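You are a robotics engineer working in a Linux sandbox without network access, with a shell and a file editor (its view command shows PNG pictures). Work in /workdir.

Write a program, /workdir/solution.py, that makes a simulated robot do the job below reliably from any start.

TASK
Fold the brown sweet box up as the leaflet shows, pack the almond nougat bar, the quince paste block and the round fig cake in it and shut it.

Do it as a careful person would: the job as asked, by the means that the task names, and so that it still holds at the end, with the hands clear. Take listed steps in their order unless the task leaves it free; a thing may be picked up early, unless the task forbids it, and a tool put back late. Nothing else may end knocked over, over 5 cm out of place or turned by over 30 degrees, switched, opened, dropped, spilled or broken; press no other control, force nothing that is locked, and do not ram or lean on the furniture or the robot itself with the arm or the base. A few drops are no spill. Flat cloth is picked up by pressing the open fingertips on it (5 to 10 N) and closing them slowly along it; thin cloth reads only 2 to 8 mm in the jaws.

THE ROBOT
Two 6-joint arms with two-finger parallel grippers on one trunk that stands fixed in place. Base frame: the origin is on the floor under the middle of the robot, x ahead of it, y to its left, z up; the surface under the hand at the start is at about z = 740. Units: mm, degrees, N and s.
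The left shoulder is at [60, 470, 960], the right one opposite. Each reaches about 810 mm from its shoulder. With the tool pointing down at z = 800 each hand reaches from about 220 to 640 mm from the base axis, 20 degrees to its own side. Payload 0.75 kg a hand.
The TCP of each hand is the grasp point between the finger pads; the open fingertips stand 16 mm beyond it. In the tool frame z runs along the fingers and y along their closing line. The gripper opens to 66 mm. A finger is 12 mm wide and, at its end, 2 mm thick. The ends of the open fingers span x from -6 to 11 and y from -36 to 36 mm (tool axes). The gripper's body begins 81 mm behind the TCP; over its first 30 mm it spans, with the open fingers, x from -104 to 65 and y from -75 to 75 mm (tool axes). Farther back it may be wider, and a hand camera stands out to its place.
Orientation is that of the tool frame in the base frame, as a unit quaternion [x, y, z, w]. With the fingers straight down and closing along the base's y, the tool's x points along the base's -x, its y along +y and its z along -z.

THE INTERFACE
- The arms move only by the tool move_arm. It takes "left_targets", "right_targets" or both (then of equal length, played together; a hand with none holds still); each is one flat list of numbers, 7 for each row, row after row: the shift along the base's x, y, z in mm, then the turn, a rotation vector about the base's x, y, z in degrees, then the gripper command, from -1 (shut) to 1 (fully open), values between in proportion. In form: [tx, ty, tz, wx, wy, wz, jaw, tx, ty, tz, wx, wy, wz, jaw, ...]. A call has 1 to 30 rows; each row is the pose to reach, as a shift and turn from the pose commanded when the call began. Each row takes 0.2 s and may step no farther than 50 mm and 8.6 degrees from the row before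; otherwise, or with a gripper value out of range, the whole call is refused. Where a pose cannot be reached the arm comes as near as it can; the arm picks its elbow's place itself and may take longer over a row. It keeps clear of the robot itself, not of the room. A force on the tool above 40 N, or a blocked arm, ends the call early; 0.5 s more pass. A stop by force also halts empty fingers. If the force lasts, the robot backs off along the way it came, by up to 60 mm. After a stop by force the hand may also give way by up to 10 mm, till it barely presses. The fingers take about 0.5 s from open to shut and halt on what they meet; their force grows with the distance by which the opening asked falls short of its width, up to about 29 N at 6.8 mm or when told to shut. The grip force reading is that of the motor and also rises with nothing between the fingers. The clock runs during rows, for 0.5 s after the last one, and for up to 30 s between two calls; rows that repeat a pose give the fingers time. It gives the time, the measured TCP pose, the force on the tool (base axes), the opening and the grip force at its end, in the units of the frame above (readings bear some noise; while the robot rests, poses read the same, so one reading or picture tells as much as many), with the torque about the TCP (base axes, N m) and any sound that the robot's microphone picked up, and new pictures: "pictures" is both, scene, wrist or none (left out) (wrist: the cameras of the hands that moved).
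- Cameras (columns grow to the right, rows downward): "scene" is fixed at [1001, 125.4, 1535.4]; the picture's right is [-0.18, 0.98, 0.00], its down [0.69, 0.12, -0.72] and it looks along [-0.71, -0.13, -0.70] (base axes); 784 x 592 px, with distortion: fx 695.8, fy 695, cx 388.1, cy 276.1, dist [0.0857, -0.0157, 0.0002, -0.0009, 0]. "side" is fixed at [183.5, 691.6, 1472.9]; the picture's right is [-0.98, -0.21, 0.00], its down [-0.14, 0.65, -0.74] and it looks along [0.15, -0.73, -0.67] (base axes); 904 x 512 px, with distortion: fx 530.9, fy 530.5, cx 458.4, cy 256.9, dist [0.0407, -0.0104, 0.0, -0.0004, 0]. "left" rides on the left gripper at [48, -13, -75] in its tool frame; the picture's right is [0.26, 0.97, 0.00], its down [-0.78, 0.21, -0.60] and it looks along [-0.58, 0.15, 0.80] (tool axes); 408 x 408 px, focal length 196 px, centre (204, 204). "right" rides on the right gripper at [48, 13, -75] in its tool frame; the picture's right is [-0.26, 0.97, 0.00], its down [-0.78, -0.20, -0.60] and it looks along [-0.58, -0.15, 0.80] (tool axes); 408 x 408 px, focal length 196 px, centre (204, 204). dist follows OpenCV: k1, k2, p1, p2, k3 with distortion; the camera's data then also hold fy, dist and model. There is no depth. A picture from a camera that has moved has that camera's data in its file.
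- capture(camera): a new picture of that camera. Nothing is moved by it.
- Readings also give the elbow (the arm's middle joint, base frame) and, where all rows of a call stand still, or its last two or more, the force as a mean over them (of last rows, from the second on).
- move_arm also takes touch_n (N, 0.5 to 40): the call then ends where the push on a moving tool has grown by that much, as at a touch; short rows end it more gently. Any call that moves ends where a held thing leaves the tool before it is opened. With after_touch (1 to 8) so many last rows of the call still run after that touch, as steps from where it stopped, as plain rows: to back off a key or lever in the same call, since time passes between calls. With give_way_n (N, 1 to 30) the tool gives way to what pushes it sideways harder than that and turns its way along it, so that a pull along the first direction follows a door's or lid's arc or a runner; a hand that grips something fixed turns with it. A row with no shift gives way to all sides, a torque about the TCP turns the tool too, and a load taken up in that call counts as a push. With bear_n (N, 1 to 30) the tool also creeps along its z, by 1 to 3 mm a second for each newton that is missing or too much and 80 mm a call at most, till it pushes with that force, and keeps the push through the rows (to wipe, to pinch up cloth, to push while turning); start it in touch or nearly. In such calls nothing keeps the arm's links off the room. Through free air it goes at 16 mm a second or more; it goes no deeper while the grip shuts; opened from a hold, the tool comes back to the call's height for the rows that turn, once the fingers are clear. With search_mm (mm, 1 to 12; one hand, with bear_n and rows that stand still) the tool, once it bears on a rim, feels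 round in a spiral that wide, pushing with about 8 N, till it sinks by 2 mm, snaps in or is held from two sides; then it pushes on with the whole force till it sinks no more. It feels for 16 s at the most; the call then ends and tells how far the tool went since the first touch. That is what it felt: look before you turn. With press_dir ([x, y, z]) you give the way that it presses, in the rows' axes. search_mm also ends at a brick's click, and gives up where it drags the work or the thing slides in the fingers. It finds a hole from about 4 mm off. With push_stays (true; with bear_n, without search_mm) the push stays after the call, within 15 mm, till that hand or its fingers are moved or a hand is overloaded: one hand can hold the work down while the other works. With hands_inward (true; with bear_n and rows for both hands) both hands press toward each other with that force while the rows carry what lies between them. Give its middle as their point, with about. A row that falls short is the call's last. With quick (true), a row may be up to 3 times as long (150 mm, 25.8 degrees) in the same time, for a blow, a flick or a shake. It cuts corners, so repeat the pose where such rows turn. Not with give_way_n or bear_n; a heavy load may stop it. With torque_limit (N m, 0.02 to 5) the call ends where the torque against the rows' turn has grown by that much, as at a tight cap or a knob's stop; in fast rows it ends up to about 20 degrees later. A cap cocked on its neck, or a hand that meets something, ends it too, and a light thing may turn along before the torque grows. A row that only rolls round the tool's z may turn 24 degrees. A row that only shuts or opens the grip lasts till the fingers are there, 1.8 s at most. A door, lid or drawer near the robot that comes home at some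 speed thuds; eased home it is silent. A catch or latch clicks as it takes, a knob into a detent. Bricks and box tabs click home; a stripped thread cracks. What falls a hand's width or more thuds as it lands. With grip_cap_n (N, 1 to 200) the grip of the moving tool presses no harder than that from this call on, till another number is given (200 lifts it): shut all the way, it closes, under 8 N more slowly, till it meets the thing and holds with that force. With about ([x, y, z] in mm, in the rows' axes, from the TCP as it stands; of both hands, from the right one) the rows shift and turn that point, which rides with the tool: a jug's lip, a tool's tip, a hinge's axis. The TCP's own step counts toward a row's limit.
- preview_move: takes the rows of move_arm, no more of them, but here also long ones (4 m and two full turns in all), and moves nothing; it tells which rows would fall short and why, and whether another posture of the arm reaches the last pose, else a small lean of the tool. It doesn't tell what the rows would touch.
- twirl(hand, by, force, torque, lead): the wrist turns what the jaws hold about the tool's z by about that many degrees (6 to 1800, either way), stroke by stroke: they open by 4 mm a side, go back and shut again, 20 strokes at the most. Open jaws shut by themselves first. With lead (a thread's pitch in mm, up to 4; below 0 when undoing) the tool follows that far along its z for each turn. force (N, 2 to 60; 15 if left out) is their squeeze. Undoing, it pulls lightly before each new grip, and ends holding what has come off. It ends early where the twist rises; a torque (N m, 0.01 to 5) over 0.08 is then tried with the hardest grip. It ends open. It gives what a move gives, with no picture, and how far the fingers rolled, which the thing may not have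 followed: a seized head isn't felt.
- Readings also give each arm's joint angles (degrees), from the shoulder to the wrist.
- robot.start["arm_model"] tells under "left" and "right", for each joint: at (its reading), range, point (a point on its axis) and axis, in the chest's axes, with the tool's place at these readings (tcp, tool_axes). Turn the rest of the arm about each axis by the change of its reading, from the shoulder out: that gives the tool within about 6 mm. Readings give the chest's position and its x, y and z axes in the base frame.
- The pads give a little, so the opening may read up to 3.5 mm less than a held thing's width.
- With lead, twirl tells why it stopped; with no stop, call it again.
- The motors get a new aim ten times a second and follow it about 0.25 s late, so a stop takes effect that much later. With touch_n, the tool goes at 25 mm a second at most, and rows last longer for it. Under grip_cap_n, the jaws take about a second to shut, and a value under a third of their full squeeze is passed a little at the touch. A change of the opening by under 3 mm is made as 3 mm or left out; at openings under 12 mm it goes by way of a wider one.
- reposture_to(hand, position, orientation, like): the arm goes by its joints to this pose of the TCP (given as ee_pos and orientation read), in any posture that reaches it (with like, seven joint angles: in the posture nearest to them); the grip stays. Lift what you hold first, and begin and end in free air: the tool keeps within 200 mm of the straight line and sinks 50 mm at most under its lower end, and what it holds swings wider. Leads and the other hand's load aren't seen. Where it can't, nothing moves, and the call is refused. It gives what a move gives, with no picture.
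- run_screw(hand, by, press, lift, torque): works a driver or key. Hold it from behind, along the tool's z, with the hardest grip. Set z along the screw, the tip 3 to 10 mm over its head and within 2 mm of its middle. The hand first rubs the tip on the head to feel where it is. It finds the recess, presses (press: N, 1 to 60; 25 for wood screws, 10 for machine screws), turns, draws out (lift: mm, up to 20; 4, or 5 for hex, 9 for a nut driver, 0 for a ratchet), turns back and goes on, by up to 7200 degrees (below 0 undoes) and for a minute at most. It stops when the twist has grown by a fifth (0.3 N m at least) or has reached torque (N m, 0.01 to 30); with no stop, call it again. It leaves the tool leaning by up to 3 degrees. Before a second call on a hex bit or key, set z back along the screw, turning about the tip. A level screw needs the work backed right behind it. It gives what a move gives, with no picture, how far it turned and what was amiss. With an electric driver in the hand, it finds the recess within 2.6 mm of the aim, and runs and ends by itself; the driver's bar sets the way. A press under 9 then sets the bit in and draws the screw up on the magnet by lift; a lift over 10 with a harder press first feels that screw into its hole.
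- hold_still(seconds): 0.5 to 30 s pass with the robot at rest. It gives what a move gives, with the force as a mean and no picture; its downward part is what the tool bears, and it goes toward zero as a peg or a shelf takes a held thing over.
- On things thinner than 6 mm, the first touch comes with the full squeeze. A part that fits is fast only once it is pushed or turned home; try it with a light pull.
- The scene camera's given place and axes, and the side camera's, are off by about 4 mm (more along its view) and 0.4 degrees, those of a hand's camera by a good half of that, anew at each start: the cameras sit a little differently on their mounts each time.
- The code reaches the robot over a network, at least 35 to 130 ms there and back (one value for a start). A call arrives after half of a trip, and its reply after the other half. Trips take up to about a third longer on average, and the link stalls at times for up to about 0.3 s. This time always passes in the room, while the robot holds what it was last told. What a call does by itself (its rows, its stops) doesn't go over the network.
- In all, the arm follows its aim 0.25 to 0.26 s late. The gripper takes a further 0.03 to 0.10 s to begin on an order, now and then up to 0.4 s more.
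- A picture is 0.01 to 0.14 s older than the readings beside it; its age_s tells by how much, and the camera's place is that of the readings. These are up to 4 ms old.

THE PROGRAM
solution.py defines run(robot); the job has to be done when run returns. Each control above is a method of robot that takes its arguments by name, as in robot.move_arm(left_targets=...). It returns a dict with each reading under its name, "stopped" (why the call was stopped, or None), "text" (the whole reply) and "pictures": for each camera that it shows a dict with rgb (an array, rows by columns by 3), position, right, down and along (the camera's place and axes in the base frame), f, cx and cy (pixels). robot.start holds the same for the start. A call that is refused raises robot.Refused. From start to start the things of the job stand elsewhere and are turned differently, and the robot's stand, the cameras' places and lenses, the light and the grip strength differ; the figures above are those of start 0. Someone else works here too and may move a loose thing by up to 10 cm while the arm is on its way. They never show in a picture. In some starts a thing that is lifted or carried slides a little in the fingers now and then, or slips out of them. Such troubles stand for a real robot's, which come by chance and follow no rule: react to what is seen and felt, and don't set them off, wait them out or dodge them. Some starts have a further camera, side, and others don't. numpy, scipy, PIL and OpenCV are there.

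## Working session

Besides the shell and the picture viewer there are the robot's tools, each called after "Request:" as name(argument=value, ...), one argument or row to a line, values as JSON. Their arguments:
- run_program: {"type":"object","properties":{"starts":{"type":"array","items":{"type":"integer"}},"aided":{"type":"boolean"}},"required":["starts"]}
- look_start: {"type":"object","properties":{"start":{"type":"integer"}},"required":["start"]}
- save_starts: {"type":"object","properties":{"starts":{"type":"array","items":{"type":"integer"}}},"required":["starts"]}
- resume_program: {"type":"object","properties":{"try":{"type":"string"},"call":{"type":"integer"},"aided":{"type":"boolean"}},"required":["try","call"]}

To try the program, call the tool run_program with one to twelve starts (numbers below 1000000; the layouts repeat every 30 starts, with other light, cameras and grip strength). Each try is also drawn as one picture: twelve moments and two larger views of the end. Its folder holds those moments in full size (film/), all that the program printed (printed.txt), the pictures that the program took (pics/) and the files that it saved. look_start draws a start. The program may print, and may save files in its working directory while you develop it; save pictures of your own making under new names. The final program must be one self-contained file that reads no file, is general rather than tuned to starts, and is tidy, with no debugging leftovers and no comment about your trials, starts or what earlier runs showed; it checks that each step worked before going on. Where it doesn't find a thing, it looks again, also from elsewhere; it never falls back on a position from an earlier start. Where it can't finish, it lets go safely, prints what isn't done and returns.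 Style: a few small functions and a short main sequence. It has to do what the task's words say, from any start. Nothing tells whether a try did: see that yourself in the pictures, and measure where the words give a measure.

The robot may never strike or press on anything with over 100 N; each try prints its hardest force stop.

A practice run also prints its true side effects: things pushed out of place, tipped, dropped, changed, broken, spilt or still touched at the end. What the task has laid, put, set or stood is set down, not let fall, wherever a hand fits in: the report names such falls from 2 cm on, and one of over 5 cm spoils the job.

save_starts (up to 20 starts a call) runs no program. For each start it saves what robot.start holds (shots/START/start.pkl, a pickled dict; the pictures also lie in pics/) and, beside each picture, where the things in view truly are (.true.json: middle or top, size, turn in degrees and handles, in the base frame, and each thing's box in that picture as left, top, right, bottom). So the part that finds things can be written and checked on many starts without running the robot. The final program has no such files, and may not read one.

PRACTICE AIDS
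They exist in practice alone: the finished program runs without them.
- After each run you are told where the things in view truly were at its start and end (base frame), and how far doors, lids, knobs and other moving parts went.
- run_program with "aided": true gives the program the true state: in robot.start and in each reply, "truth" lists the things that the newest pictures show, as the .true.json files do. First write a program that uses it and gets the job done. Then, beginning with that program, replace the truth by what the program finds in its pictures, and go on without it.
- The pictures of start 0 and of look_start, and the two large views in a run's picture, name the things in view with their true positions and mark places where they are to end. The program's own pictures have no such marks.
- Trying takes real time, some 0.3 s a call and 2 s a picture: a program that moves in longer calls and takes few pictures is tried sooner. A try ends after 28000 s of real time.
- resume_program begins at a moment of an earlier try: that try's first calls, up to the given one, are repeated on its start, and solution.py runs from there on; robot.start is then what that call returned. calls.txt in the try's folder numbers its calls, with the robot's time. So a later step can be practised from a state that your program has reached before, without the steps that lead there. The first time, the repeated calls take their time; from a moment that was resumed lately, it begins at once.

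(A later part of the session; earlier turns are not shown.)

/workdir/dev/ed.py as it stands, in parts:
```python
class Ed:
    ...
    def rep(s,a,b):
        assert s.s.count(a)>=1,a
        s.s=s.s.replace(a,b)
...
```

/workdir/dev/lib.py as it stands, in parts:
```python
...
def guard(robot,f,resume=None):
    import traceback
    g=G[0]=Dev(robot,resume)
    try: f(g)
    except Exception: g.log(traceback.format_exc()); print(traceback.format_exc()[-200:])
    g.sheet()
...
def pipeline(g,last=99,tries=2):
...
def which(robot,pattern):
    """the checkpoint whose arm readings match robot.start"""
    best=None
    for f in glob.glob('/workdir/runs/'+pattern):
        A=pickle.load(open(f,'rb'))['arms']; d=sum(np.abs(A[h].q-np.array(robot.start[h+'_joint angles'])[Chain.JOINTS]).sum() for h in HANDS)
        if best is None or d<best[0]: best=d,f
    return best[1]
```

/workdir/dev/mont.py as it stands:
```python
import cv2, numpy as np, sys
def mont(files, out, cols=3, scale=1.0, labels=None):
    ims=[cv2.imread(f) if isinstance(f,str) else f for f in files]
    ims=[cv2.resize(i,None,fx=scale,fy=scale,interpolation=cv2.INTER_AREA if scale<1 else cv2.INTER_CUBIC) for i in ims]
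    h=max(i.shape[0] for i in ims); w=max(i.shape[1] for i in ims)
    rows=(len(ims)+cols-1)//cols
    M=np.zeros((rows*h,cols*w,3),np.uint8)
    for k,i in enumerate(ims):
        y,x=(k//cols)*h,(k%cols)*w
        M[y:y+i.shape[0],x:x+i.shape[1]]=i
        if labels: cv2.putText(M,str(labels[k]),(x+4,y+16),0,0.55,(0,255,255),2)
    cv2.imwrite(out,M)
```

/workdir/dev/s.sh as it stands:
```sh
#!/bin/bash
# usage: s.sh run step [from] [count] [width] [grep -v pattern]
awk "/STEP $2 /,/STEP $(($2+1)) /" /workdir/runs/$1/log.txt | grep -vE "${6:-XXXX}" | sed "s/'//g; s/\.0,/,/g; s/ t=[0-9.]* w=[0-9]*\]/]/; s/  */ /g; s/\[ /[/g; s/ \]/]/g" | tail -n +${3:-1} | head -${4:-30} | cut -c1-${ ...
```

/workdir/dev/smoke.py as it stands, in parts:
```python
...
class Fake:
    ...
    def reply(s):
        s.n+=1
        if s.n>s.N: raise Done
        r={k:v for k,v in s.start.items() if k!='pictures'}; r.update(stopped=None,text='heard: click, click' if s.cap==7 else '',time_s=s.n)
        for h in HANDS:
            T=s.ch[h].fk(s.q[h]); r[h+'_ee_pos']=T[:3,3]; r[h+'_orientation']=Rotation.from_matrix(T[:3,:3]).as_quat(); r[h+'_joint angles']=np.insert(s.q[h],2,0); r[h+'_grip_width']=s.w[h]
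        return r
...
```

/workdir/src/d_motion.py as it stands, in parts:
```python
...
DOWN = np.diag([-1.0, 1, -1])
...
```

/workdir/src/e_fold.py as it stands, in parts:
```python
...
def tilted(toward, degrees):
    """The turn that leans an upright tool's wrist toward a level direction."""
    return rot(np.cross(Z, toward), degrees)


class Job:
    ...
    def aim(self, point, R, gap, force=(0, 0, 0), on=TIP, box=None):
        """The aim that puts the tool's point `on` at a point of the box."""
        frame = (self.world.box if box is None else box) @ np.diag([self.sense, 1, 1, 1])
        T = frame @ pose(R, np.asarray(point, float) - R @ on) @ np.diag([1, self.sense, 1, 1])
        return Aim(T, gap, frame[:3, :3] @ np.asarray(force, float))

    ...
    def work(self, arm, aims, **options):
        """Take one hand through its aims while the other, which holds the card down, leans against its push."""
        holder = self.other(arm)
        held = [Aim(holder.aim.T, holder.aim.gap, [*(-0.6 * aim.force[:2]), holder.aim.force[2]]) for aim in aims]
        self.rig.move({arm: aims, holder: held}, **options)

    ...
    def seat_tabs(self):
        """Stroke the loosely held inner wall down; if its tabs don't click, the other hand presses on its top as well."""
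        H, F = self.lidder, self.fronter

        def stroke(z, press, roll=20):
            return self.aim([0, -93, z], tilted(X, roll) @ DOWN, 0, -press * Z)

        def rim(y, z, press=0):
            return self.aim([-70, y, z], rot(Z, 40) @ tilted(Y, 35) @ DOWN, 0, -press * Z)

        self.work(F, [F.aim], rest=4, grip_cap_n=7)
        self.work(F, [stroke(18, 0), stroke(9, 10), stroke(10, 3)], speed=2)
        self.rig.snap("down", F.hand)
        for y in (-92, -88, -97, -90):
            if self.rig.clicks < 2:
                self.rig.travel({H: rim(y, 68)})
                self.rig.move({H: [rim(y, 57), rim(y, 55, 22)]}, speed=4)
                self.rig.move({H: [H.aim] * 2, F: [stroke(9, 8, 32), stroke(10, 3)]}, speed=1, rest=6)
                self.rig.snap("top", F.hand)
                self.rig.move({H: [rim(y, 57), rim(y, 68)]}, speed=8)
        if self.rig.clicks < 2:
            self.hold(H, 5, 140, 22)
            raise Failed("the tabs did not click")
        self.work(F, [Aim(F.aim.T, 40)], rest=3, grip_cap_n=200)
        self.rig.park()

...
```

```bash
cd /workdir && grep -n "\.force\b" src/*.py dev/lib.py | grep -v "aim\.force\|self.force +\|other.force" | cut -c1-170; cat dev/lib.py
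```

```text
src/d_motion.py:29:        self.T, self.gap, self.force = T, gap, np.asarray(force, float)
src/d_motion.py:32:        return Aim(self.T, 0, self.force)
src/d_motion.py:62:        self.width, self.force = reply[hand + "_grip_width"], np.array(reply[hand + "_ft_force"])
dev/lib.py:58:            s.calls.append((a.hand,[x[0] for x in rows[a]],a.q,a.planned,a.read,np.r_[a.force,r[a.hand+'_ft_torque']],s.n))
dev/lib.py:59:            s.log(' ',a.hand[0],len(rows[a]),'tip',apply(inv(s.world.box)@a.true,TIP),'miss',step_between(inv(s.world.box)@a.aim.T@pose(p=TIP),inv(s.world.b
import glob,os
for _f in sorted(glob.glob('/workdir/src/[a-y]_*.py')): exec(compile(open(_f).read(),_f,'exec'))
import pickle,json,time,builtins
from mont import mont
np.set_printoptions(suppress=True,precision=1,linewidth=170)
def draw(view,camera,frames,sc=1,col=(0,0,255),marks=True,lines=True):
    c=view.picture
    im=cv2.resize(c['rgb'][:,:,::-1],None,fx=sc,fy=sc,interpolation=cv2.INTER_CUBIC)
    if lines:
      for n,(_,_,_,poly) in PANELS.items():
        P=np.c_[poly,np.zeros(len(poly))]
        for a,b in zip(P,np.roll(P,-1,0)):
            W=apply(frames[n],np.linspace(a,b,12)); W=W[(W-camera[:3,3])@camera[:3,2]>10]
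            if len(W)>1:
                uv=np.clip((project(c,camera,W)+.5)*sc-.5,-5000,5000)
                cv2.polylines(im,[(uv*16).astype(np.int32)],False,col,1,cv2.LINE_AA,4)
    if marks and hasattr(view,'tally'):
        m,ok,uv,wh=view.tally[:4]
        for o,u in zip(ok,uv): cv2.circle(im,tuple(((u+.5)*sc).astype(int).tolist()),1,(255,0,0) if o else (0,255,255),-1)
    return im
def truthd(things):
    mp={'brown sweet box':'base','back wall':'back','front wall':'front','wall top':'top','inner wall':'inner','lid':'lid','lid flap':'flap','left side':'sideL','right side':'sideR','left lid wing':'wingL','right lid wing':'wingR','left back ear':'earBL','right back ear':'earBR','left front ear':'earFL','right front ear':'earFR'}
    return {mp.get(t['name'].replace('brown sweet box ',''),t['name']):t for t in things}
def start_truth(i):
    T={}
    for c in ['scene','side','left','right']: T.update(truthd(json.load(open(f'/workdir/shots/{i if i<130 else i%30}/pics/000_{c}.true.json'))['things']))
    return T
def true_box(i):
    T=start_truth(i); loc={'back':(0,123),'lid':(0,241),'flap':(0,354.6),'inner':(0,-182.6),'base':(0,0),'front':(0,-123),'top':(0,-153),'sideL':(-118,0),'sideR':(118,0),'wingL':(-107.8,244.7),'wingR':(107.8,244.7),'earBL':(-118,122.5),'earBR':(118,122.5),'earFL':(-118,-122.5)}
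    a=np.array([complex(*v) for k,v in loc.items() if k in T]); b=np.array([complex(*T[k]['centre'][:2]) for k in loc if k in T])
    r=((b-b.mean())*np.conj(a-a.mean())).sum(); r/=abs(r); o=b.mean()-r*a.mean()
    return np.array([o.real,o.imag,741.5,0,0,np.degrees(np.angle(r))])
class Counted:
    def __init__(s,robot,g): s._r,s._g=robot,g; s.start=robot.start; s.Refused=getattr(robot,'Refused',KeyboardInterrupt)
    def __getattr__(s,k):
        f=getattr(s._r,k)
        def call(*a,**kw):
            g=s._g
            try: r=f(*a,**kw)
            except s.Refused as e: g.log('Refused Fail',k,e); raise
            g.n+=1; g.time=r.get('time_s',g.time); g.reply=r
            return r
        return call
class Dev(Rig):
    def __init__(s,robot,resume=None):
        if resume: s.__dict__.update(pickle.load(open(resume,'rb')))
        else: super().__init__(robot); s.n=0
        s.robot=Counted(robot,s)
        s.f=open('log.txt','w',buffering=1); s.t0=time.time(); s.calls=[]; s.shots=[]; s.seen={}; s.last={}; s.time=0
        s.L,s.R=s.arms['left'],s.arms['right']
    def log(s,*a): builtins.print(f'[{s.n} t={s.time} w={time.time()-s.t0:.0f}]',*a,file=s.f)
    def send(s,rows,**o):
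        n=s.n
        try: return super().send(rows,**o)
        finally:
          r=s.reply if s.n>n else None
          for i,a in enumerate(rows if r else []):
            s.calls.append((a.hand,[x[0] for x in rows[a]],a.q,a.planned,a.read,np.r_[a.force,r[a.hand+'_ft_torque']],s.n))
            s.log(' ',a.hand[0],len(rows[a]),'tip',apply(inv(s.world.box)@a.true,TIP),'miss',step_between(inv(s.world.box)@a.aim.T@pose(p=TIP),inv(s.world.box)@a.true@pose(p=TIP))[:3],'w',a.width,r[a.hand+'_finger_force'],'F',a.force,'q5',round(min(x[0][4] for x in rows[a])),*([r['stopped'] or '',[l for l in r['text'].split('\n') if 'sound' in l.lower() or 'reach' in l or 'heard' in l or 'short' in l] or ''] if i==0 else []))
    def view(s,name):
        r=s.robot.capture(camera=name)
        v=View(name,r['pictures'][name],s.arms[name].q if name in HANDS else None); v.truth=truthd(r.get('truth') or []); v.n=s.n
        v.state=(s.world.x.copy(),s.world.cov.copy(),{h:(a.true,a.width) for h,a in s.arms.items()})
        s.seen.update(v.truth); s.last[name]=v
        pickle.dump((v.name,v.picture,v.q,v.truth,v.state),open(f'v{s.n:04d}_{name}.pkl','wb'))
        return v
    def snap(s,label,*names):
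        T={}
        for n in names:
            v=s.view(n); T.update(v.truth); s.shots.append((f'{s.n} {label}',v))
        b=T.get('base',{})
        s.log('SNAP',label,b.get('centre'),b.get('yaw'),b.get('tilt'),{k:t['now'] for k,t in T.items() if abs(t.get('now',0))>0.5})
        return T
    def mark(s,name):
        pickle.dump({k:v for k,v in s.__dict__.items() if k not in('robot','f','calls','shots','seen','last','reply')},open(name+'.pkl','wb')); s.log('MARK',name,'call',s.n)
    def sheet(s,cols=4):
        ims=[]
        for l,v in s.shots:
            im=v.picture['rgb'][:,:,::-1]
            if v.q is None:
                c=project(v.picture,v.read,apply(s.world.box,[0,40,20])); d=np.linalg.norm(v.read[:3,3]-s.world.box[:3,3]); k=408/(560*v.picture['f']/d)
                im=cv2.warpAffine(im,np.array([[k,0,204-k*c[0]],[0,k,204-k*c[1]]]),(408,408),flags=cv2.INTER_CUBIC)
            ims.append(im.copy())
        if ims: mont(ims,'sheet.png',cols if len(ims)<13 else 6,1 if len(ims)<13 else .7,[l for l,v in s.shots])
        pickle.dump(s.calls,open('calls.pkl','wb'))
def guard(robot,f,resume=None):
    import traceback
    g=G[0]=Dev(robot,resume)
    try: f(g)
    except Exception: g.log(traceback.format_exc()); print(traceback.format_exc()[-200:])
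    g.sheet()
def calibrate0(g,st):
    w=g.world; w.reset(w.part['box'],true_box(st),[3,3,.3,.05,.05,1])
    w.observe([View(n,g.robot.start['pictures'][n]) for n in g.fixed])
    P=[([340,150,900],25,10,20),([380,110,840],15,-15,100),([300,130,830],35,15,60),([340,90,850],30,-10,0)]
    for a,sg in((g.L,1),(g.R,-1)): g.reposture(a,pose(DOWN,[330,sg*330,980]))
    for a,sg in((g.L,1),(g.R,-1)):
        for p,t,u,v in P:
            g.go(a,pose(rot(X,-sg*t)@rot(Y,u)@rot(Z,-sg*v)@DOWN,np.array(p)*[1,sg,1]),speed=35,rest=1); w.observe([g.view(a.hand)])
        g.go(a,pose(DOWN,[330,sg*280,900]),speed=35)
    g.log('box',w['box'],'err',w['box']-true_box(st),[(h,w[h+' joints'],w[h]) for h in HANDS])
def _boxpts(x,y,z,n=3):
    return np.array(np.meshgrid(np.linspace(*x,n),np.linspace(*y,n),np.linspace(*z,n))).reshape(3,-1).T
def gripper_pts(gap,hand='right',n=10):
    F=[]
    for s in(1,-1):
        for z in np.r_[np.linspace(17,-42,2*n),-50,-60,-75]:
            k=min(17-z,59)/59; x0,x1=-4-28*k,8+19*k
            if z<-55: x0,x1=-27,18
            for x in np.linspace(x0,x1,5):
                for y in(gap/2+2*k,gap/2+2+27*k): F.append((x,s*y,z))
    s=1 if hand=='right' else -1
    body=np.r_[_boxpts((-36,22),(-76,76),(-103,-76),6),_boxpts((-110,-55),(-22,22),(-135,-90),4),_boxpts((40,60),(s*3,s*23),(-92,-70)),_boxpts((-35,30),(-35,35),(-230,-103),5)]
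    return np.array(F),body
def clearances(g,Ts):
    from scipy.spatial import cKDTree
    P={h:[apply(T,p) for p in gripper_pts(gap,h)] for h,(T,gap) in Ts.items()}; out={}
    for h,(F,Bd) in P.items():
        A=np.r_[F,Bd]; out[h[0]+'plat']=np.hypot(np.maximum(A[:,0]-185,0),np.maximum(np.maximum(A[:,2]-833,785-A[:,2]),0)).min(); out[h[0]+'table']=Bd[:,2].min()-740
    out['hands']=cKDTree(np.vstack(P['left'])).query(np.vstack(P['right']))[0].min()
    return out
class Dry(Dev):
    """no robot: checks reach and clearances"""
    def send(s,rows,**o):
        worst={}; tt={}
        for k in range(len(list(rows.values())[0])):
            for a,r in rows.items():
                q=r[k][0]; j=step_between(a.chain.fk(a.order),a.chain.fk(q)); assert np.linalg.norm(j[:3])<50 and np.linalg.norm(j[3:])<8.6,j; a.q=a.order=q; a.read=a.chain.fk(q); s.cap=o.get('grip_cap_n',s.cap); a.width=max(r[k][1],46*(s.cap<6))
                worst[a.hand[0]+'lim']=min(worst.get(a.hand[0]+'lim',99),a.chain.margin(q)); worst[a.hand[0]+'q5']=min(worst.get(a.hand[0]+'q5',99),abs(q[4]),abs(q[4]+s.world[a.hand+' joints'][4]))
            for h,a in s.arms.items():
                for key,d in touches(s.world.frames,a.true,a.width,h).items(): tt[h[0]+key]=min(tt.get(h[0]+key,99),round(d))
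            for n,v in clearances(s,{h:(a.true,a.width) for h,a in s.arms.items()}).items(): worst[n]=min(worst.get(n,999),v)
        s.n+=1; bad={n:round(float(v)) for n,v in worst.items() if v<{'lim':5,'q5':12,'plat':24,'table':10,'ands':20}[n[1:]]}
        bad.update({k:v for k,v in tt.items() if k[1]=='B' or s.verbose})
        a=list(rows)[0]
        if bad or s.verbose>1: print('dry',s.n,s.label,a.hand[0],apply(inv(s.world.box)@a.true,TIP).round(),'q',a.q.round(),bad)
        s.clicks+=('inner' in s.label and s.cap==7 and len(rows)==1)
    label=''; verbose=False; cap=200
    def wait(s,t): s.n+=1
    def move(s,paths,**o): return super().move({a:[Aim(x.T,x.gap) for x in p] for a,p in paths.items()},**o)
    def withdraw(s):
        for a in s.arms.values(): a.q=a.posture(a.home); a.read=a.home; a.restart(a.q)
    def view(s,name): s.n+=1; return type('V',(),{'name':name})
    def snap(s,label,*names): s.n+=len(names); return {}
    def mark(s,name): pass
    def log(s,*a): pass
def dry(f,st=None,resume=None):
    class Rb: start=pickle.load(open(f'/workdir/shots/{st or 0}/start.pkl','rb'))
    cwd=os.getcwd(); os.chdir('/tmp'); g=Dry(Rb,resume); os.chdir(cwd); World.observe=World.gauge=lambda *a,**k:None
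    for a in g.arms.values(): a.aim.force=a.aim.force*0; a.order=a.order_for(a.aim); a.read=a.chain.fk(a.order)
    try: f(g); print('dry ok',g.n)
    except Failed as e: print('FAILED',g.label,e,[a.planned.round() for a in g.arms.values()])

def _grid(poly):
    P=np.array(poly); G=np.array(np.meshgrid(np.linspace(P[:,0].min()+.1,P[:,0].max()-.1,int(np.ptp(P[:,0])/5)+2),np.linspace(P[:,1].min()+.1,P[:,1].max()-.1,int(np.ptp(P[:,1])/5)+2))).reshape(2,-1).T
    G=G[in_polygon(poly,G)]; return np.c_[G,0*G[:,0]]
GRID={n:_grid(p[3]) for n,p in PANELS.items()}
def gripper_dist(P,gap,hand):
    x,y,z=P.T; k=np.clip(17-z,0,59)/59; ya=np.abs(y)-gap/2
    out=lambda *d:np.where(np.max(d,0)>0,np.linalg.norm(np.maximum(d,0),axis=0),np.max(d,0))
    fin=out(np.maximum(-4-28*k-x,x-8-19*k)*.92,np.maximum(-ya,(ya-2-27*k)*.9),np.maximum(z-17,-76-z))
    bx=lambda a,b,c:out(np.maximum(a[0]-x,x-a[1]),np.maximum(b[0]-y,y-b[1]),np.maximum(c[0]-z,z-c[1]))
    s=13 if hand=='right' else -13
    return fin,np.min([bx((-36,22),(-76,76),(-103,-76)),bx((-110,-55),(-22,22),(-135,-88)),bx((40,60),(s-10,s+10),(-92,-70)),bx((-35,30),(-35,35),(-230,-103))],0)
def touches(frames,T,gap,hand):
    o={}
    for n in NAMES:
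        f,b=gripper_dist(apply(inv(T)@frames[n],GRID[n]),gap,hand)
        if f.min()<3: o['f:'+n]=f.min()-1.5
        if b.min()<7: o['B:'+n]=b.min()-1.5
    return o
LOC={'back':(0,123),'lid':(0,241),'flap':(0,354.6),'inner':(0,-182.6),'base':(0,0),'front':(0,-123),'top':(0,-153),'sideL':(-118,0),'sideR':(118,0),'wingL':(-107.8,244.7),'wingR':(107.8,244.7),'earBL':(-118,122.5),'earBR':(118,122.5),'earFL':(-118,-122.5),'earFR':(118,-122.5)}
def box_from_truth(T):
    ang={k:t['now'] for k,t in T.items() if 'now' in t and k in FOLDS}; F=panel_frames(np.eye(4),ang)
    def known(k): return k=='base' or (k in ang and known(PANELS[k][0]))
    K=[k for k in LOC if k in T and known(k)]
    if len(K)<2: return None
    a=np.array([complex(*apply(F[k],[*LOC[k],0])[:2]) for k in K]); b=np.array([complex(*T[k]['centre'][:2]) for k in K])
    r=((b-b.mean())*np.conj(a-a.mean())).sum(); r/=abs(r); o=b.mean()-r*a.mean()
    return np.array([o.real,o.imag,np.degrees(np.angle(r))])
_look=Rig.look
def _devlook(s,*a,**kw):
    g=s; g.seen={}; r=_look(s,*a,**kw); T=g.seen
    if isinstance(g,Dry): return r
    b=box_from_truth(T) if T else None; e=s.world['box'][[0,1,5]]
    g.log('LOOK box',e,'err',None if b is None else (e-b+180)%360-180,' '.join(f"{k}={v:.0f}/{T[k]['now'] if k in T else '?'}" for k,v in s.world.angles.items() if (k in kw.get('folds',()) and abs(v)>1) or abs(T.get(k,{}).get('now',v)-v)>5))
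    return r
Rig.look=_devlook
G=[None]
_search=Sweet.search
def _devsearch(s,world,views,near,reach):
    f=_search(s,world,views,near,reach); r=s.middle,s.yaw,f; g=G[0]; t=None
    for v in views: t=getattr(v,'truth',{}).get(s.name,t)
    if g: g.log('FIND',s.name.split()[1],[v.name for v in views] if len(views)<4 else len(views),r[0][:2],r[1],round(float(r[2]),2),'err',None if t is None else np.r_[r[0][:2]-t['centre'][:2],0 if s.round else (r[1]-t['yaw']+90)%180-90,t['centre'][2],t['tilt']])
    return f
Sweet.search=_devsearch
def search3(s,*a): f=s.search(*a); return s.middle,s.yaw,f
def pipeline(g,last=99,tries=2):
    if not hasattr(g,'packer'): g.packer=Packer(g); g.step=0
    g.packer.rig=g; first=g.step
    def told(*a,**k):
        if isinstance(g,Dry):
            builtins.print(*a,**k)
            if str(a[0]).startswith('While'): raise Failed('dry')
        else:
            g.log('Failed',*a)
            if str(a[0]).startswith('While'): g.snap('failed',*g.fixed)
    globals()['print']=told
    try:
      for k,(what,f,*a) in enumerate(steps(g,g.packer)):
        if k<first: continue
        if k>last: break
        g.label=what; g.log('STEP',k,what)
        if not attempt(g,what,f,*a): builtins.print('NOT DONE',what); break
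        g.step=k+1; g.packer.rig=None; g.mark(f's{k}'); g.packer.rig=g
    finally: del globals()['print']
def dry_all(i,off=(0,0),last=99):
    T={**start_truth(i+30),**start_truth(i)}; T={k:(np.array(t['centre']),t['yaw']) for k,t in T.items() if 'centre' in t and 'yaw' in t}
    def loc(w,v,reach,turn):
        if turn>90: w.x[w.part['box']]=true_box(i)
        return 1
    World.locate_box=loc
    def srch(s,*a): s.middle,s.yaw=T[s.name]; s.lost=False; return 1
    Sweet.search=srch
    def grasp(p,s,ends,_g=Packer.__dict__.get('_g') or Packer.grasp):
        Packer._g=_g; t=time.time(); r=_g(p,s,ends); p.last=r; p.t=time.time()-t; return r
    Packer.grasp=grasp
    def take(p,s,ends,_t=Packer.__dict__.get('_t') or Packer.take):
        Packer._t=_t; r=_t(p,s,ends); arm,a,b=p.last; N=b@inv(a)@s.pose; T[s.name]=N[:3,3],rotvec(N[:3,:3])[2]
        lean=np.degrees(np.arccos(-a[2,2]))
        if lean>1 or 'aside' in p.rig.label: print(f'  {s.name.split()[1]} {s.middle[:2].round()}->{N[:2,3].round()}'+(f' lean {lean:.0f} t{p.t:.1f}' if lean>1 else ''),end=';')
        return r
    Packer.take=take
    def table(t,w,views,sw,_i=Tabletop.__dict__.get('_i') or Tabletop.__init__):
        Tabletop._i=_i; _i(t,w,[View(n,pickle.load(open(f'/workdir/shots/{k}/start.pkl','rb'))['pictures'][n]) for k in range(i,70,30) for n in('scene','side')],sw); print('edge',t.edge(-115),t.edge(20),end=';')
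    Tabletop.__init__=table
    def place(j,x,y,*a,_p=Job.__dict__.get("_p") or Job.place,**k): Job._p=_p; _p(j,x+off[0],y+off[1],*a,**k)
    Job.place=place
    print('\n==',i,end=' '); dry(lambda g:pipeline(g,last,tries=1),i)
def search_hold(j,holder,step,xs,ys,tilts=(10,20,28,35,42),top=6):
    from scipy.spatial import cKDTree
    g=j.rig; wk=j.other(holder); rec=[]; send=g.send
    def rs(rows,**o):
        for T,gap in rows.get(wk,[]):
            q=wk.chain.ik(T,wk.q); wk.q=q; wk.read=wk.commanded=T; rec.append(apply(pose(p=-7*Z)@wk.true,np.vstack(gripper_pts(gap,wk.hand,3))))
        return {'stopped':None}
    g.send=rs; fr=j.world.frames; step(); g.send=send; tree=cKDTree(np.vstack(rec[len(rec)//4:])); out=[]
    for x in xs:
      for y in ys:
        for t in tilts:
          for az in range(0,360,15):
            d=rot(Z,az)@X
            if d[1]*np.sign(holder.chain.points[0][1])<.3: continue
            for fl in(1,-1):
                a=j.aim([x,y,1.5],tilted(d,t)@facing(-Z,fl*np.cross(d,Z)),50,on=TIP+5.5*fl*X)
                P=apply(a.T,np.vstack(gripper_pts(50,holder.hand,3))); c=tree.query(P)[0].min()
                if c<15: continue
                pc=99
                for n in NAMES:
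                    if abs(fr[n][2,2])<.9: pc=min(pc,*[v.min() for v in gripper_dist(apply(inv(a.T)@fr[n],GRID[n]),50,holder.hand)])
                if pc<6 or P[:,2].min()<738: continue
                q=None
                for q6 in(0,120,-120):
                    q0=holder.q.copy(); q0[3:]=0,50,q6; q=holder.solve(a.T,q0)
                    if q is not None: break
                if q is None or holder.chain.margin(q)<9 or abs(q[4])<18: continue
                out.append((round(c),round(pc),x,y,t,az,fl,round(holder.chain.margin(q))))
    for o in sorted(out,reverse=True)[:top]: print('hands,panel,x,y,tilt,az,flip,margin',o)
def load_views(run,ns):
    out=[]
    for n in ns:
        f=glob.glob(f'/workdir/runs/{run}/v{n:04d}_*.pkl')
        if f:
            name,pic,q,truth,state=pickle.load(open(f[0],'rb')); v=View(name,pic,q); v.truth,v.state,v.n=truth,state,n; out.append(v)
    return out
def load_world(run,v):
    st=int(run.split('start')[1]); start=pickle.load(open(f'/workdir/shots/{st if st<130 else st%30}/start.pkl','rb'))
    w=pickle.load(open(f'/workdir/runs/{run}/s0.pkl','rb'))['world']; w.x,w.cov=v.state[0].copy(),v.state[1].copy(); return w
PAL=np.uint8([(0,0,0),(0,160,0),(40,90,140),(255,255,255),(0,120,255),(200,0,160)])
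def around(run,ns,p,half=45,sc=3):
    ims=[];cl=[];lab=[]
    for v in load_views(run,ns):
        w=load_world(run,v); u=project(v.picture,w.camera(v),np.array(p,float)); M=np.array([[sc,0,sc*(half-u[0])],[0,sc,sc*(half-u[1])]])
        ims.append(cv2.warpAffine(v.picture['rgb'][:,:,::-1],M,(2*half*sc,)*2,flags=cv2.INTER_CUBIC)); cl.append(cv2.warpAffine(PAL[v.colours],M,(2*half*sc,)*2,flags=cv2.INTER_NEAREST)); lab.append(f'{v.n} {v.name}')
    mont(ims+cl,'/workdir/m1.png',len(ims),1,lab*2)
def which(robot,pattern):
    """the checkpoint whose arm readings match robot.start"""
    best=None
    for f in glob.glob('/workdir/runs/'+pattern):
        A=pickle.load(open(f,'rb'))['arms']; d=sum(np.abs(A[h].q-np.array(robot.start[h+'_joint angles'])[Chain.JOINTS]).sum() for h in HANDS)
        if best is None or d<best[0]: best=d,f
    return best[1]
```

```bash
cd /workdir && python - <<'E'
import sys; sys.path.insert(0,'dev')
from ed import Ed
with Ed('src/d_motion.py') as e:
    e.rep('''self.width, self.force = reply[hand + "_grip_width"], np.array(reply[hand + "_ft_force"])''','''self.width, self.squeeze = reply[hand + "_grip_width"], reply[hand + "_finger_force"]''')
with Ed('src/e_fold.py') as e:
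    e.rep('''        def stroke(z, press, roll=20):
            return self.aim([0, -93, z], tilted(X, roll) @ DOWN, 0, -press * Z)''','''        def stroke(z, press):
            return self.aim([0, -93, z], tilted(X, 20) @ DOWN, 0, -press * Z)''')
    e.rep('''        self.work(F, [F.aim], rest=4, grip_cap_n=7)
''','''        for cap in (7, 5, 3, 1):  # the gripper leaves out a change that is too small
            self.work(F, [F.aim], rest=4, grip_cap_n=cap)
            if F.squeeze < 12:
                break
''')
    e.rep('F: [stroke(9, 8, 32), stroke(10, 3)]}','F: [stroke(9, 10), stroke(10, 3)]}')
with Ed('dev/lib.py') as e:
    e.rep("np.r_[a.force,r[","np.r_[r[a.hand+'_ft_force'],r[")
    e.rep("'F',a.force,","'F',np.array(r[a.hand+'_ft_force']),")
E
grep MARK runs/058_start25/log.txt | sed -n 10p; grep MARK runs/056_start25/log.txt | sed -n 10p; grep MARK runs/058_start23/log.txt | sed -n 10p
cat > solution.py <<'E'
import sys; sys.path.insert(0,'/workdir/dev')
from lib import *
def f(g): pipeline(g,10)
def run(robot): guard(robot, f, which(robot,'058_*/s9.pkl'))
E
python dev/smoke.py 2>&1 | tail -2
```

```text
[210 t=425.5 w=427] MARK s9 call 210
[217 t=395.3 w=532] MARK s9 call 217
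[188 t=400.5 w=397] MARK s9 call 188
returned after 17
```

Request:
resume_program(
  try="058_start25",
  call=210,
  aided=true,
)

```text
start 25: the program ran to its end; ended at 490 s after 24 calls; force stops 0; side effects: none; picture: runs/059_start25/film.png
truly, at the start (base frame, mm): brown sweet box middle [428.0, -77.0, 741.0], turned 43.0 degrees; almond nougat bar middle [350.0, -329.0, 750.0], turned -170.0 degrees; brown sweet box inside top [427.0, -76.0, 743.0], turned 43.0 degrees; quince paste block middle [608.0, -306.0, 751.0], turned 27.0 degrees; round fig cake middle [484.0, 477.0, 751.0], turned 124.0 degrees; brown sweet box lid middle [263.0, 99.0, 741.0], turned to 0.0 degrees (shut 90.0, open 0.0); brown sweet box right lid wing middle [340.0, 176.0, 741.0], turned to 0.0 degrees (shut 90.0, open 0.0); brown sweet box back wall middle [344.0, 13.0, 741.0], turned to -0.0 degrees (shut 90.0, open 0.0); brown sweet box right back ear middle [431.0, 93.0, 741.0], turned to 0.0 degrees (shut 90.0, open 0.0); brown sweet box left side middle [342.0, -158.0, 741.0], turned to 0.0 degrees (shut 90.0, open 0.0); brown sweet box left front ear middle [426.0, -247.0, 741.0], turned to -0.0 degrees (shut 90.0, open 0.0); brown sweet box lid flap middle [186.0, 182.0, 741.0], turned to 0.0 degrees (shut 90.0, open 0.0); brown sweet box left lid wing middle [182.0, 28.0, 741.0], turned to 0.0 degrees (shut 90.0, open 0.0); brown sweet box left back ear middle [258.0, -68.0, 741.0], turned to 0.0 degrees (shut 90.0, open 0.0); brown sweet box front wall middle [513.0, -167.0, 741.0], turned to -0.0 degrees (shut 90.0, open 0.0); brown sweet box right side middle [514.0, 4.0, 741.0], turned to 0.0 degrees (shut 90.0, open 0.0)
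truly, at the end (base frame, mm): brown sweet box middle [398.0, 11.0, 742.0], turned 3.0 degrees; almond nougat bar middle [364.0, -437.0, 750.0], turned -167.0 degrees; brown sweet box inside top [398.0, 13.0, 743.0], turned 3.0 degrees; quince paste block middle [608.0, -306.0, 751.0], turned 27.0 degrees; round fig cake middle [484.0, 477.0, 751.0], turned 124.0 degrees; brown sweet box lid flap middle [382.0, 366.0, 742.0], turned to 0.0 degrees (shut 90.0, open 0.0); brown sweet box lid middle [387.0, 252.0, 741.0], turned to 0.2 degrees (shut 90.0, open 0.0); brown sweet box left lid wing middle [279.0, 251.0, 742.0], turned to 0.1 degrees (shut 90.0, open 0.0); brown sweet box right lid wing middle [495.0, 261.0, 742.0], turned to 0.1 degrees (shut 90.0, open 0.0); brown sweet box back wall middle [393.0, 134.0, 742.0], turned to -0.2 degrees (shut 90.0, open 0.0); brown sweet box left back ear middle [332.0, 104.0, 768.0], turned to 84.3 degrees (shut 90.0, open 0.0); brown sweet box wall top middle [403.0, -82.0, 795.0], turned to 84.0 degrees (shut 90.0, open 0.0); brown sweet box left front ear middle [340.0, -85.0, 768.0], turned to 89.6 degrees (shut 90.0, open 0.0); brown sweet box right back ear middle [456.0, 110.0, 767.0], turned to 84.5 degrees (shut 90.0, open 0.0); brown sweet box front wall middle [403.0, -86.0, 768.0], turned to 89.5 degrees (shut 90.0, open 0.0); brown sweet box inner wall middle [402.0, -78.0, 769.0], turned to 95.2 degrees (shut 90.0, open 0.0)
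truly, parts that move: brown sweet box lid turns from 90 (shut) to 0 (open) degrees: 0 at the start, 0 to 0.2 on the way, 0.2 at the end; brown sweet box right lid wing turns from 90 (shut) to 0 (open) degrees: 0 at the start, 0 to 0.1 on the way, 0.1 at the end; brown sweet box back wall turns from 90 (shut) to 0 (open) degrees: -0 at the start, -0.8 to 2.9 on the way, -0.2 at the end; brown sweet box right back ear turns from 90 (shut) to 0 (open) degrees: 0 at the start, -72.5 to 148.4 on the way, 84.5 at the end; brown sweet box left side turns from 90 (shut) to 0 (open) degrees: 0 at the start, 0 to 153.8 on the way, 89.9 at the end; brown sweet box left front ear turns from 90 (shut) to 0 (open) degrees: -0 at the start, -55.3 to 136.1 on the way, 89.6 at the end; brown sweet box lid flap turns from 90 (shut) to 0 (open) degrees: 0 at the start, 0 to 0 on the way, 0 at the end; brown sweet box left lid wing turns from 90 (shut) to 0 (open) degrees: 0 at the start, 0 to 0.1 on the way, 0.1 at the end
```

```bash
cd /workdir && bash dev/s.sh 059_start25 10 13 40 170 | grep -vE "\] l (5|13) "
```

```text
[219] l 23 tip [7. 134.9 4.9] miss [1.6 0.6 1.4] w 48.9 0.6 F [2.3 -5.5 29.7] q5 33
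[220] r 18 tip [1.5 -93.6 23.7] miss [1.5 -0.6 6.7] w 8.3 20.5 F [-0.2 -0.6 5.7] q5 58 
[220] l 18 tip [7.1 135.3 4.9] miss [1.7 1. 1.3] w 48.9 0.1 F [1. 1.2 30.] q5 33
[221] SNAP pinch [395, 8, 741.0] 2.0 0 {inner: 114, top: 65.9, front: 90.2, earFR: 89.7, earFL: 89.7, earBR: 84.5, earBL: 84.3, sideR: 91.4, sideL: 89.9}
[222] r 5 tip [1.5 -93.6 23.7] miss [1.5 -0.6 6.7] w 8.3 20.4 F [-0.5 -1.5 5.] q5 58 
[223] r 5 tip [1.5 -93.6 23.7] miss [1.5 -0.6 6.7] w 8.3 20.6 F [0.4 -0.7 4.8] q5 58 
[224] r 5 tip [1.5 -93.6 23.7] miss [1.5 -0.6 6.7] w 8.3 20.9 F [-0.6 0.3 4.8] q5 58 
[225] r 5 tip [1.6 -93.6 23.7] miss [1.6 -0.6 6.7] w 8.3 20.0 F [-0.2 -1. 4.5] q5 58 
[226] r 13 tip [0.1 -94.1 22.2] miss [0.1 -1.1 12.2] w 8.4 21.0 F [-9.4 -10.3 8.8] q5 65 
[227] SNAP down [395, 8, 741.0] 2.0 0 {inner: 109.2, front: 90.4, top: 70.9, earFR: 89.9, earFL: 89.9, earBR: 84.5, earBL: 84.3, sideR: 91.4, sideL: 89.9}
[228] l 22 tip [-72.6 -91.7 66.7] miss [-2.6 0.3 -1.3] w 0.0 21.8 F [0. -0.7 1.4] q5 29 
[229] l 8 tip [-71.6 -92.5 58.5] miss [-1.6 -0.5 3.5] w 0.0 21.5 F [-0.3 -0.9 25.4] q5 27 
[230] l 12 tip [-71.5 -91.4 57.1] miss [-1.5 0.6 2.1] w 0.0 21.4 F [1.6 -1.1 22.9] q5 29 [heard: click, click]
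[230] r 12 tip [3.9 -91.5 20.7] miss [3.9 1.5 10.7] w 8.5 21.7 F [-3.6 -4.2 4.9] q5 83
[231] SNAP top [398, 11, 742.0] 3.0 0 {inner: 95.6, front: 89.8, top: 84.9, earFL: 89.6, earFR: 89.6, sideL: 89.9, sideR: 91.4, earBL: 84.3, earBR: 84.5}
[232] l 6 tip [-72.4 -92.9 66.5] miss [-2.4 -0.9 -1.5] w 0.0 22.0 F [0. -0.4 -2.7] q5 27 
[233] r 4 tip [6.2 -89.6 21.] miss [6.2 3.4 11.] w 39.6 0.1 F [-0.4 -0.4 0.] q5 84 
[233] l 4 tip [-72.4 -92.8 66.4] miss [-2.4 -0.8 -1.6] w 0.0 21.6 F [0.1 -0.6 -2.] q5 29
[234] l 27 tip [-43.8 375.7 172.2] miss [0.6 -0.6 -0.1] w 65.7 0.1 F [3.8 0. -1.1] q5 29 
[234] r 27 tip [-69.5 -382.7 173.5] miss [0.8 0.6 0.8] w 64.5 0.1 F [2.7 1.3 0.4] q5 63
[234] MARK s10 call 234
```

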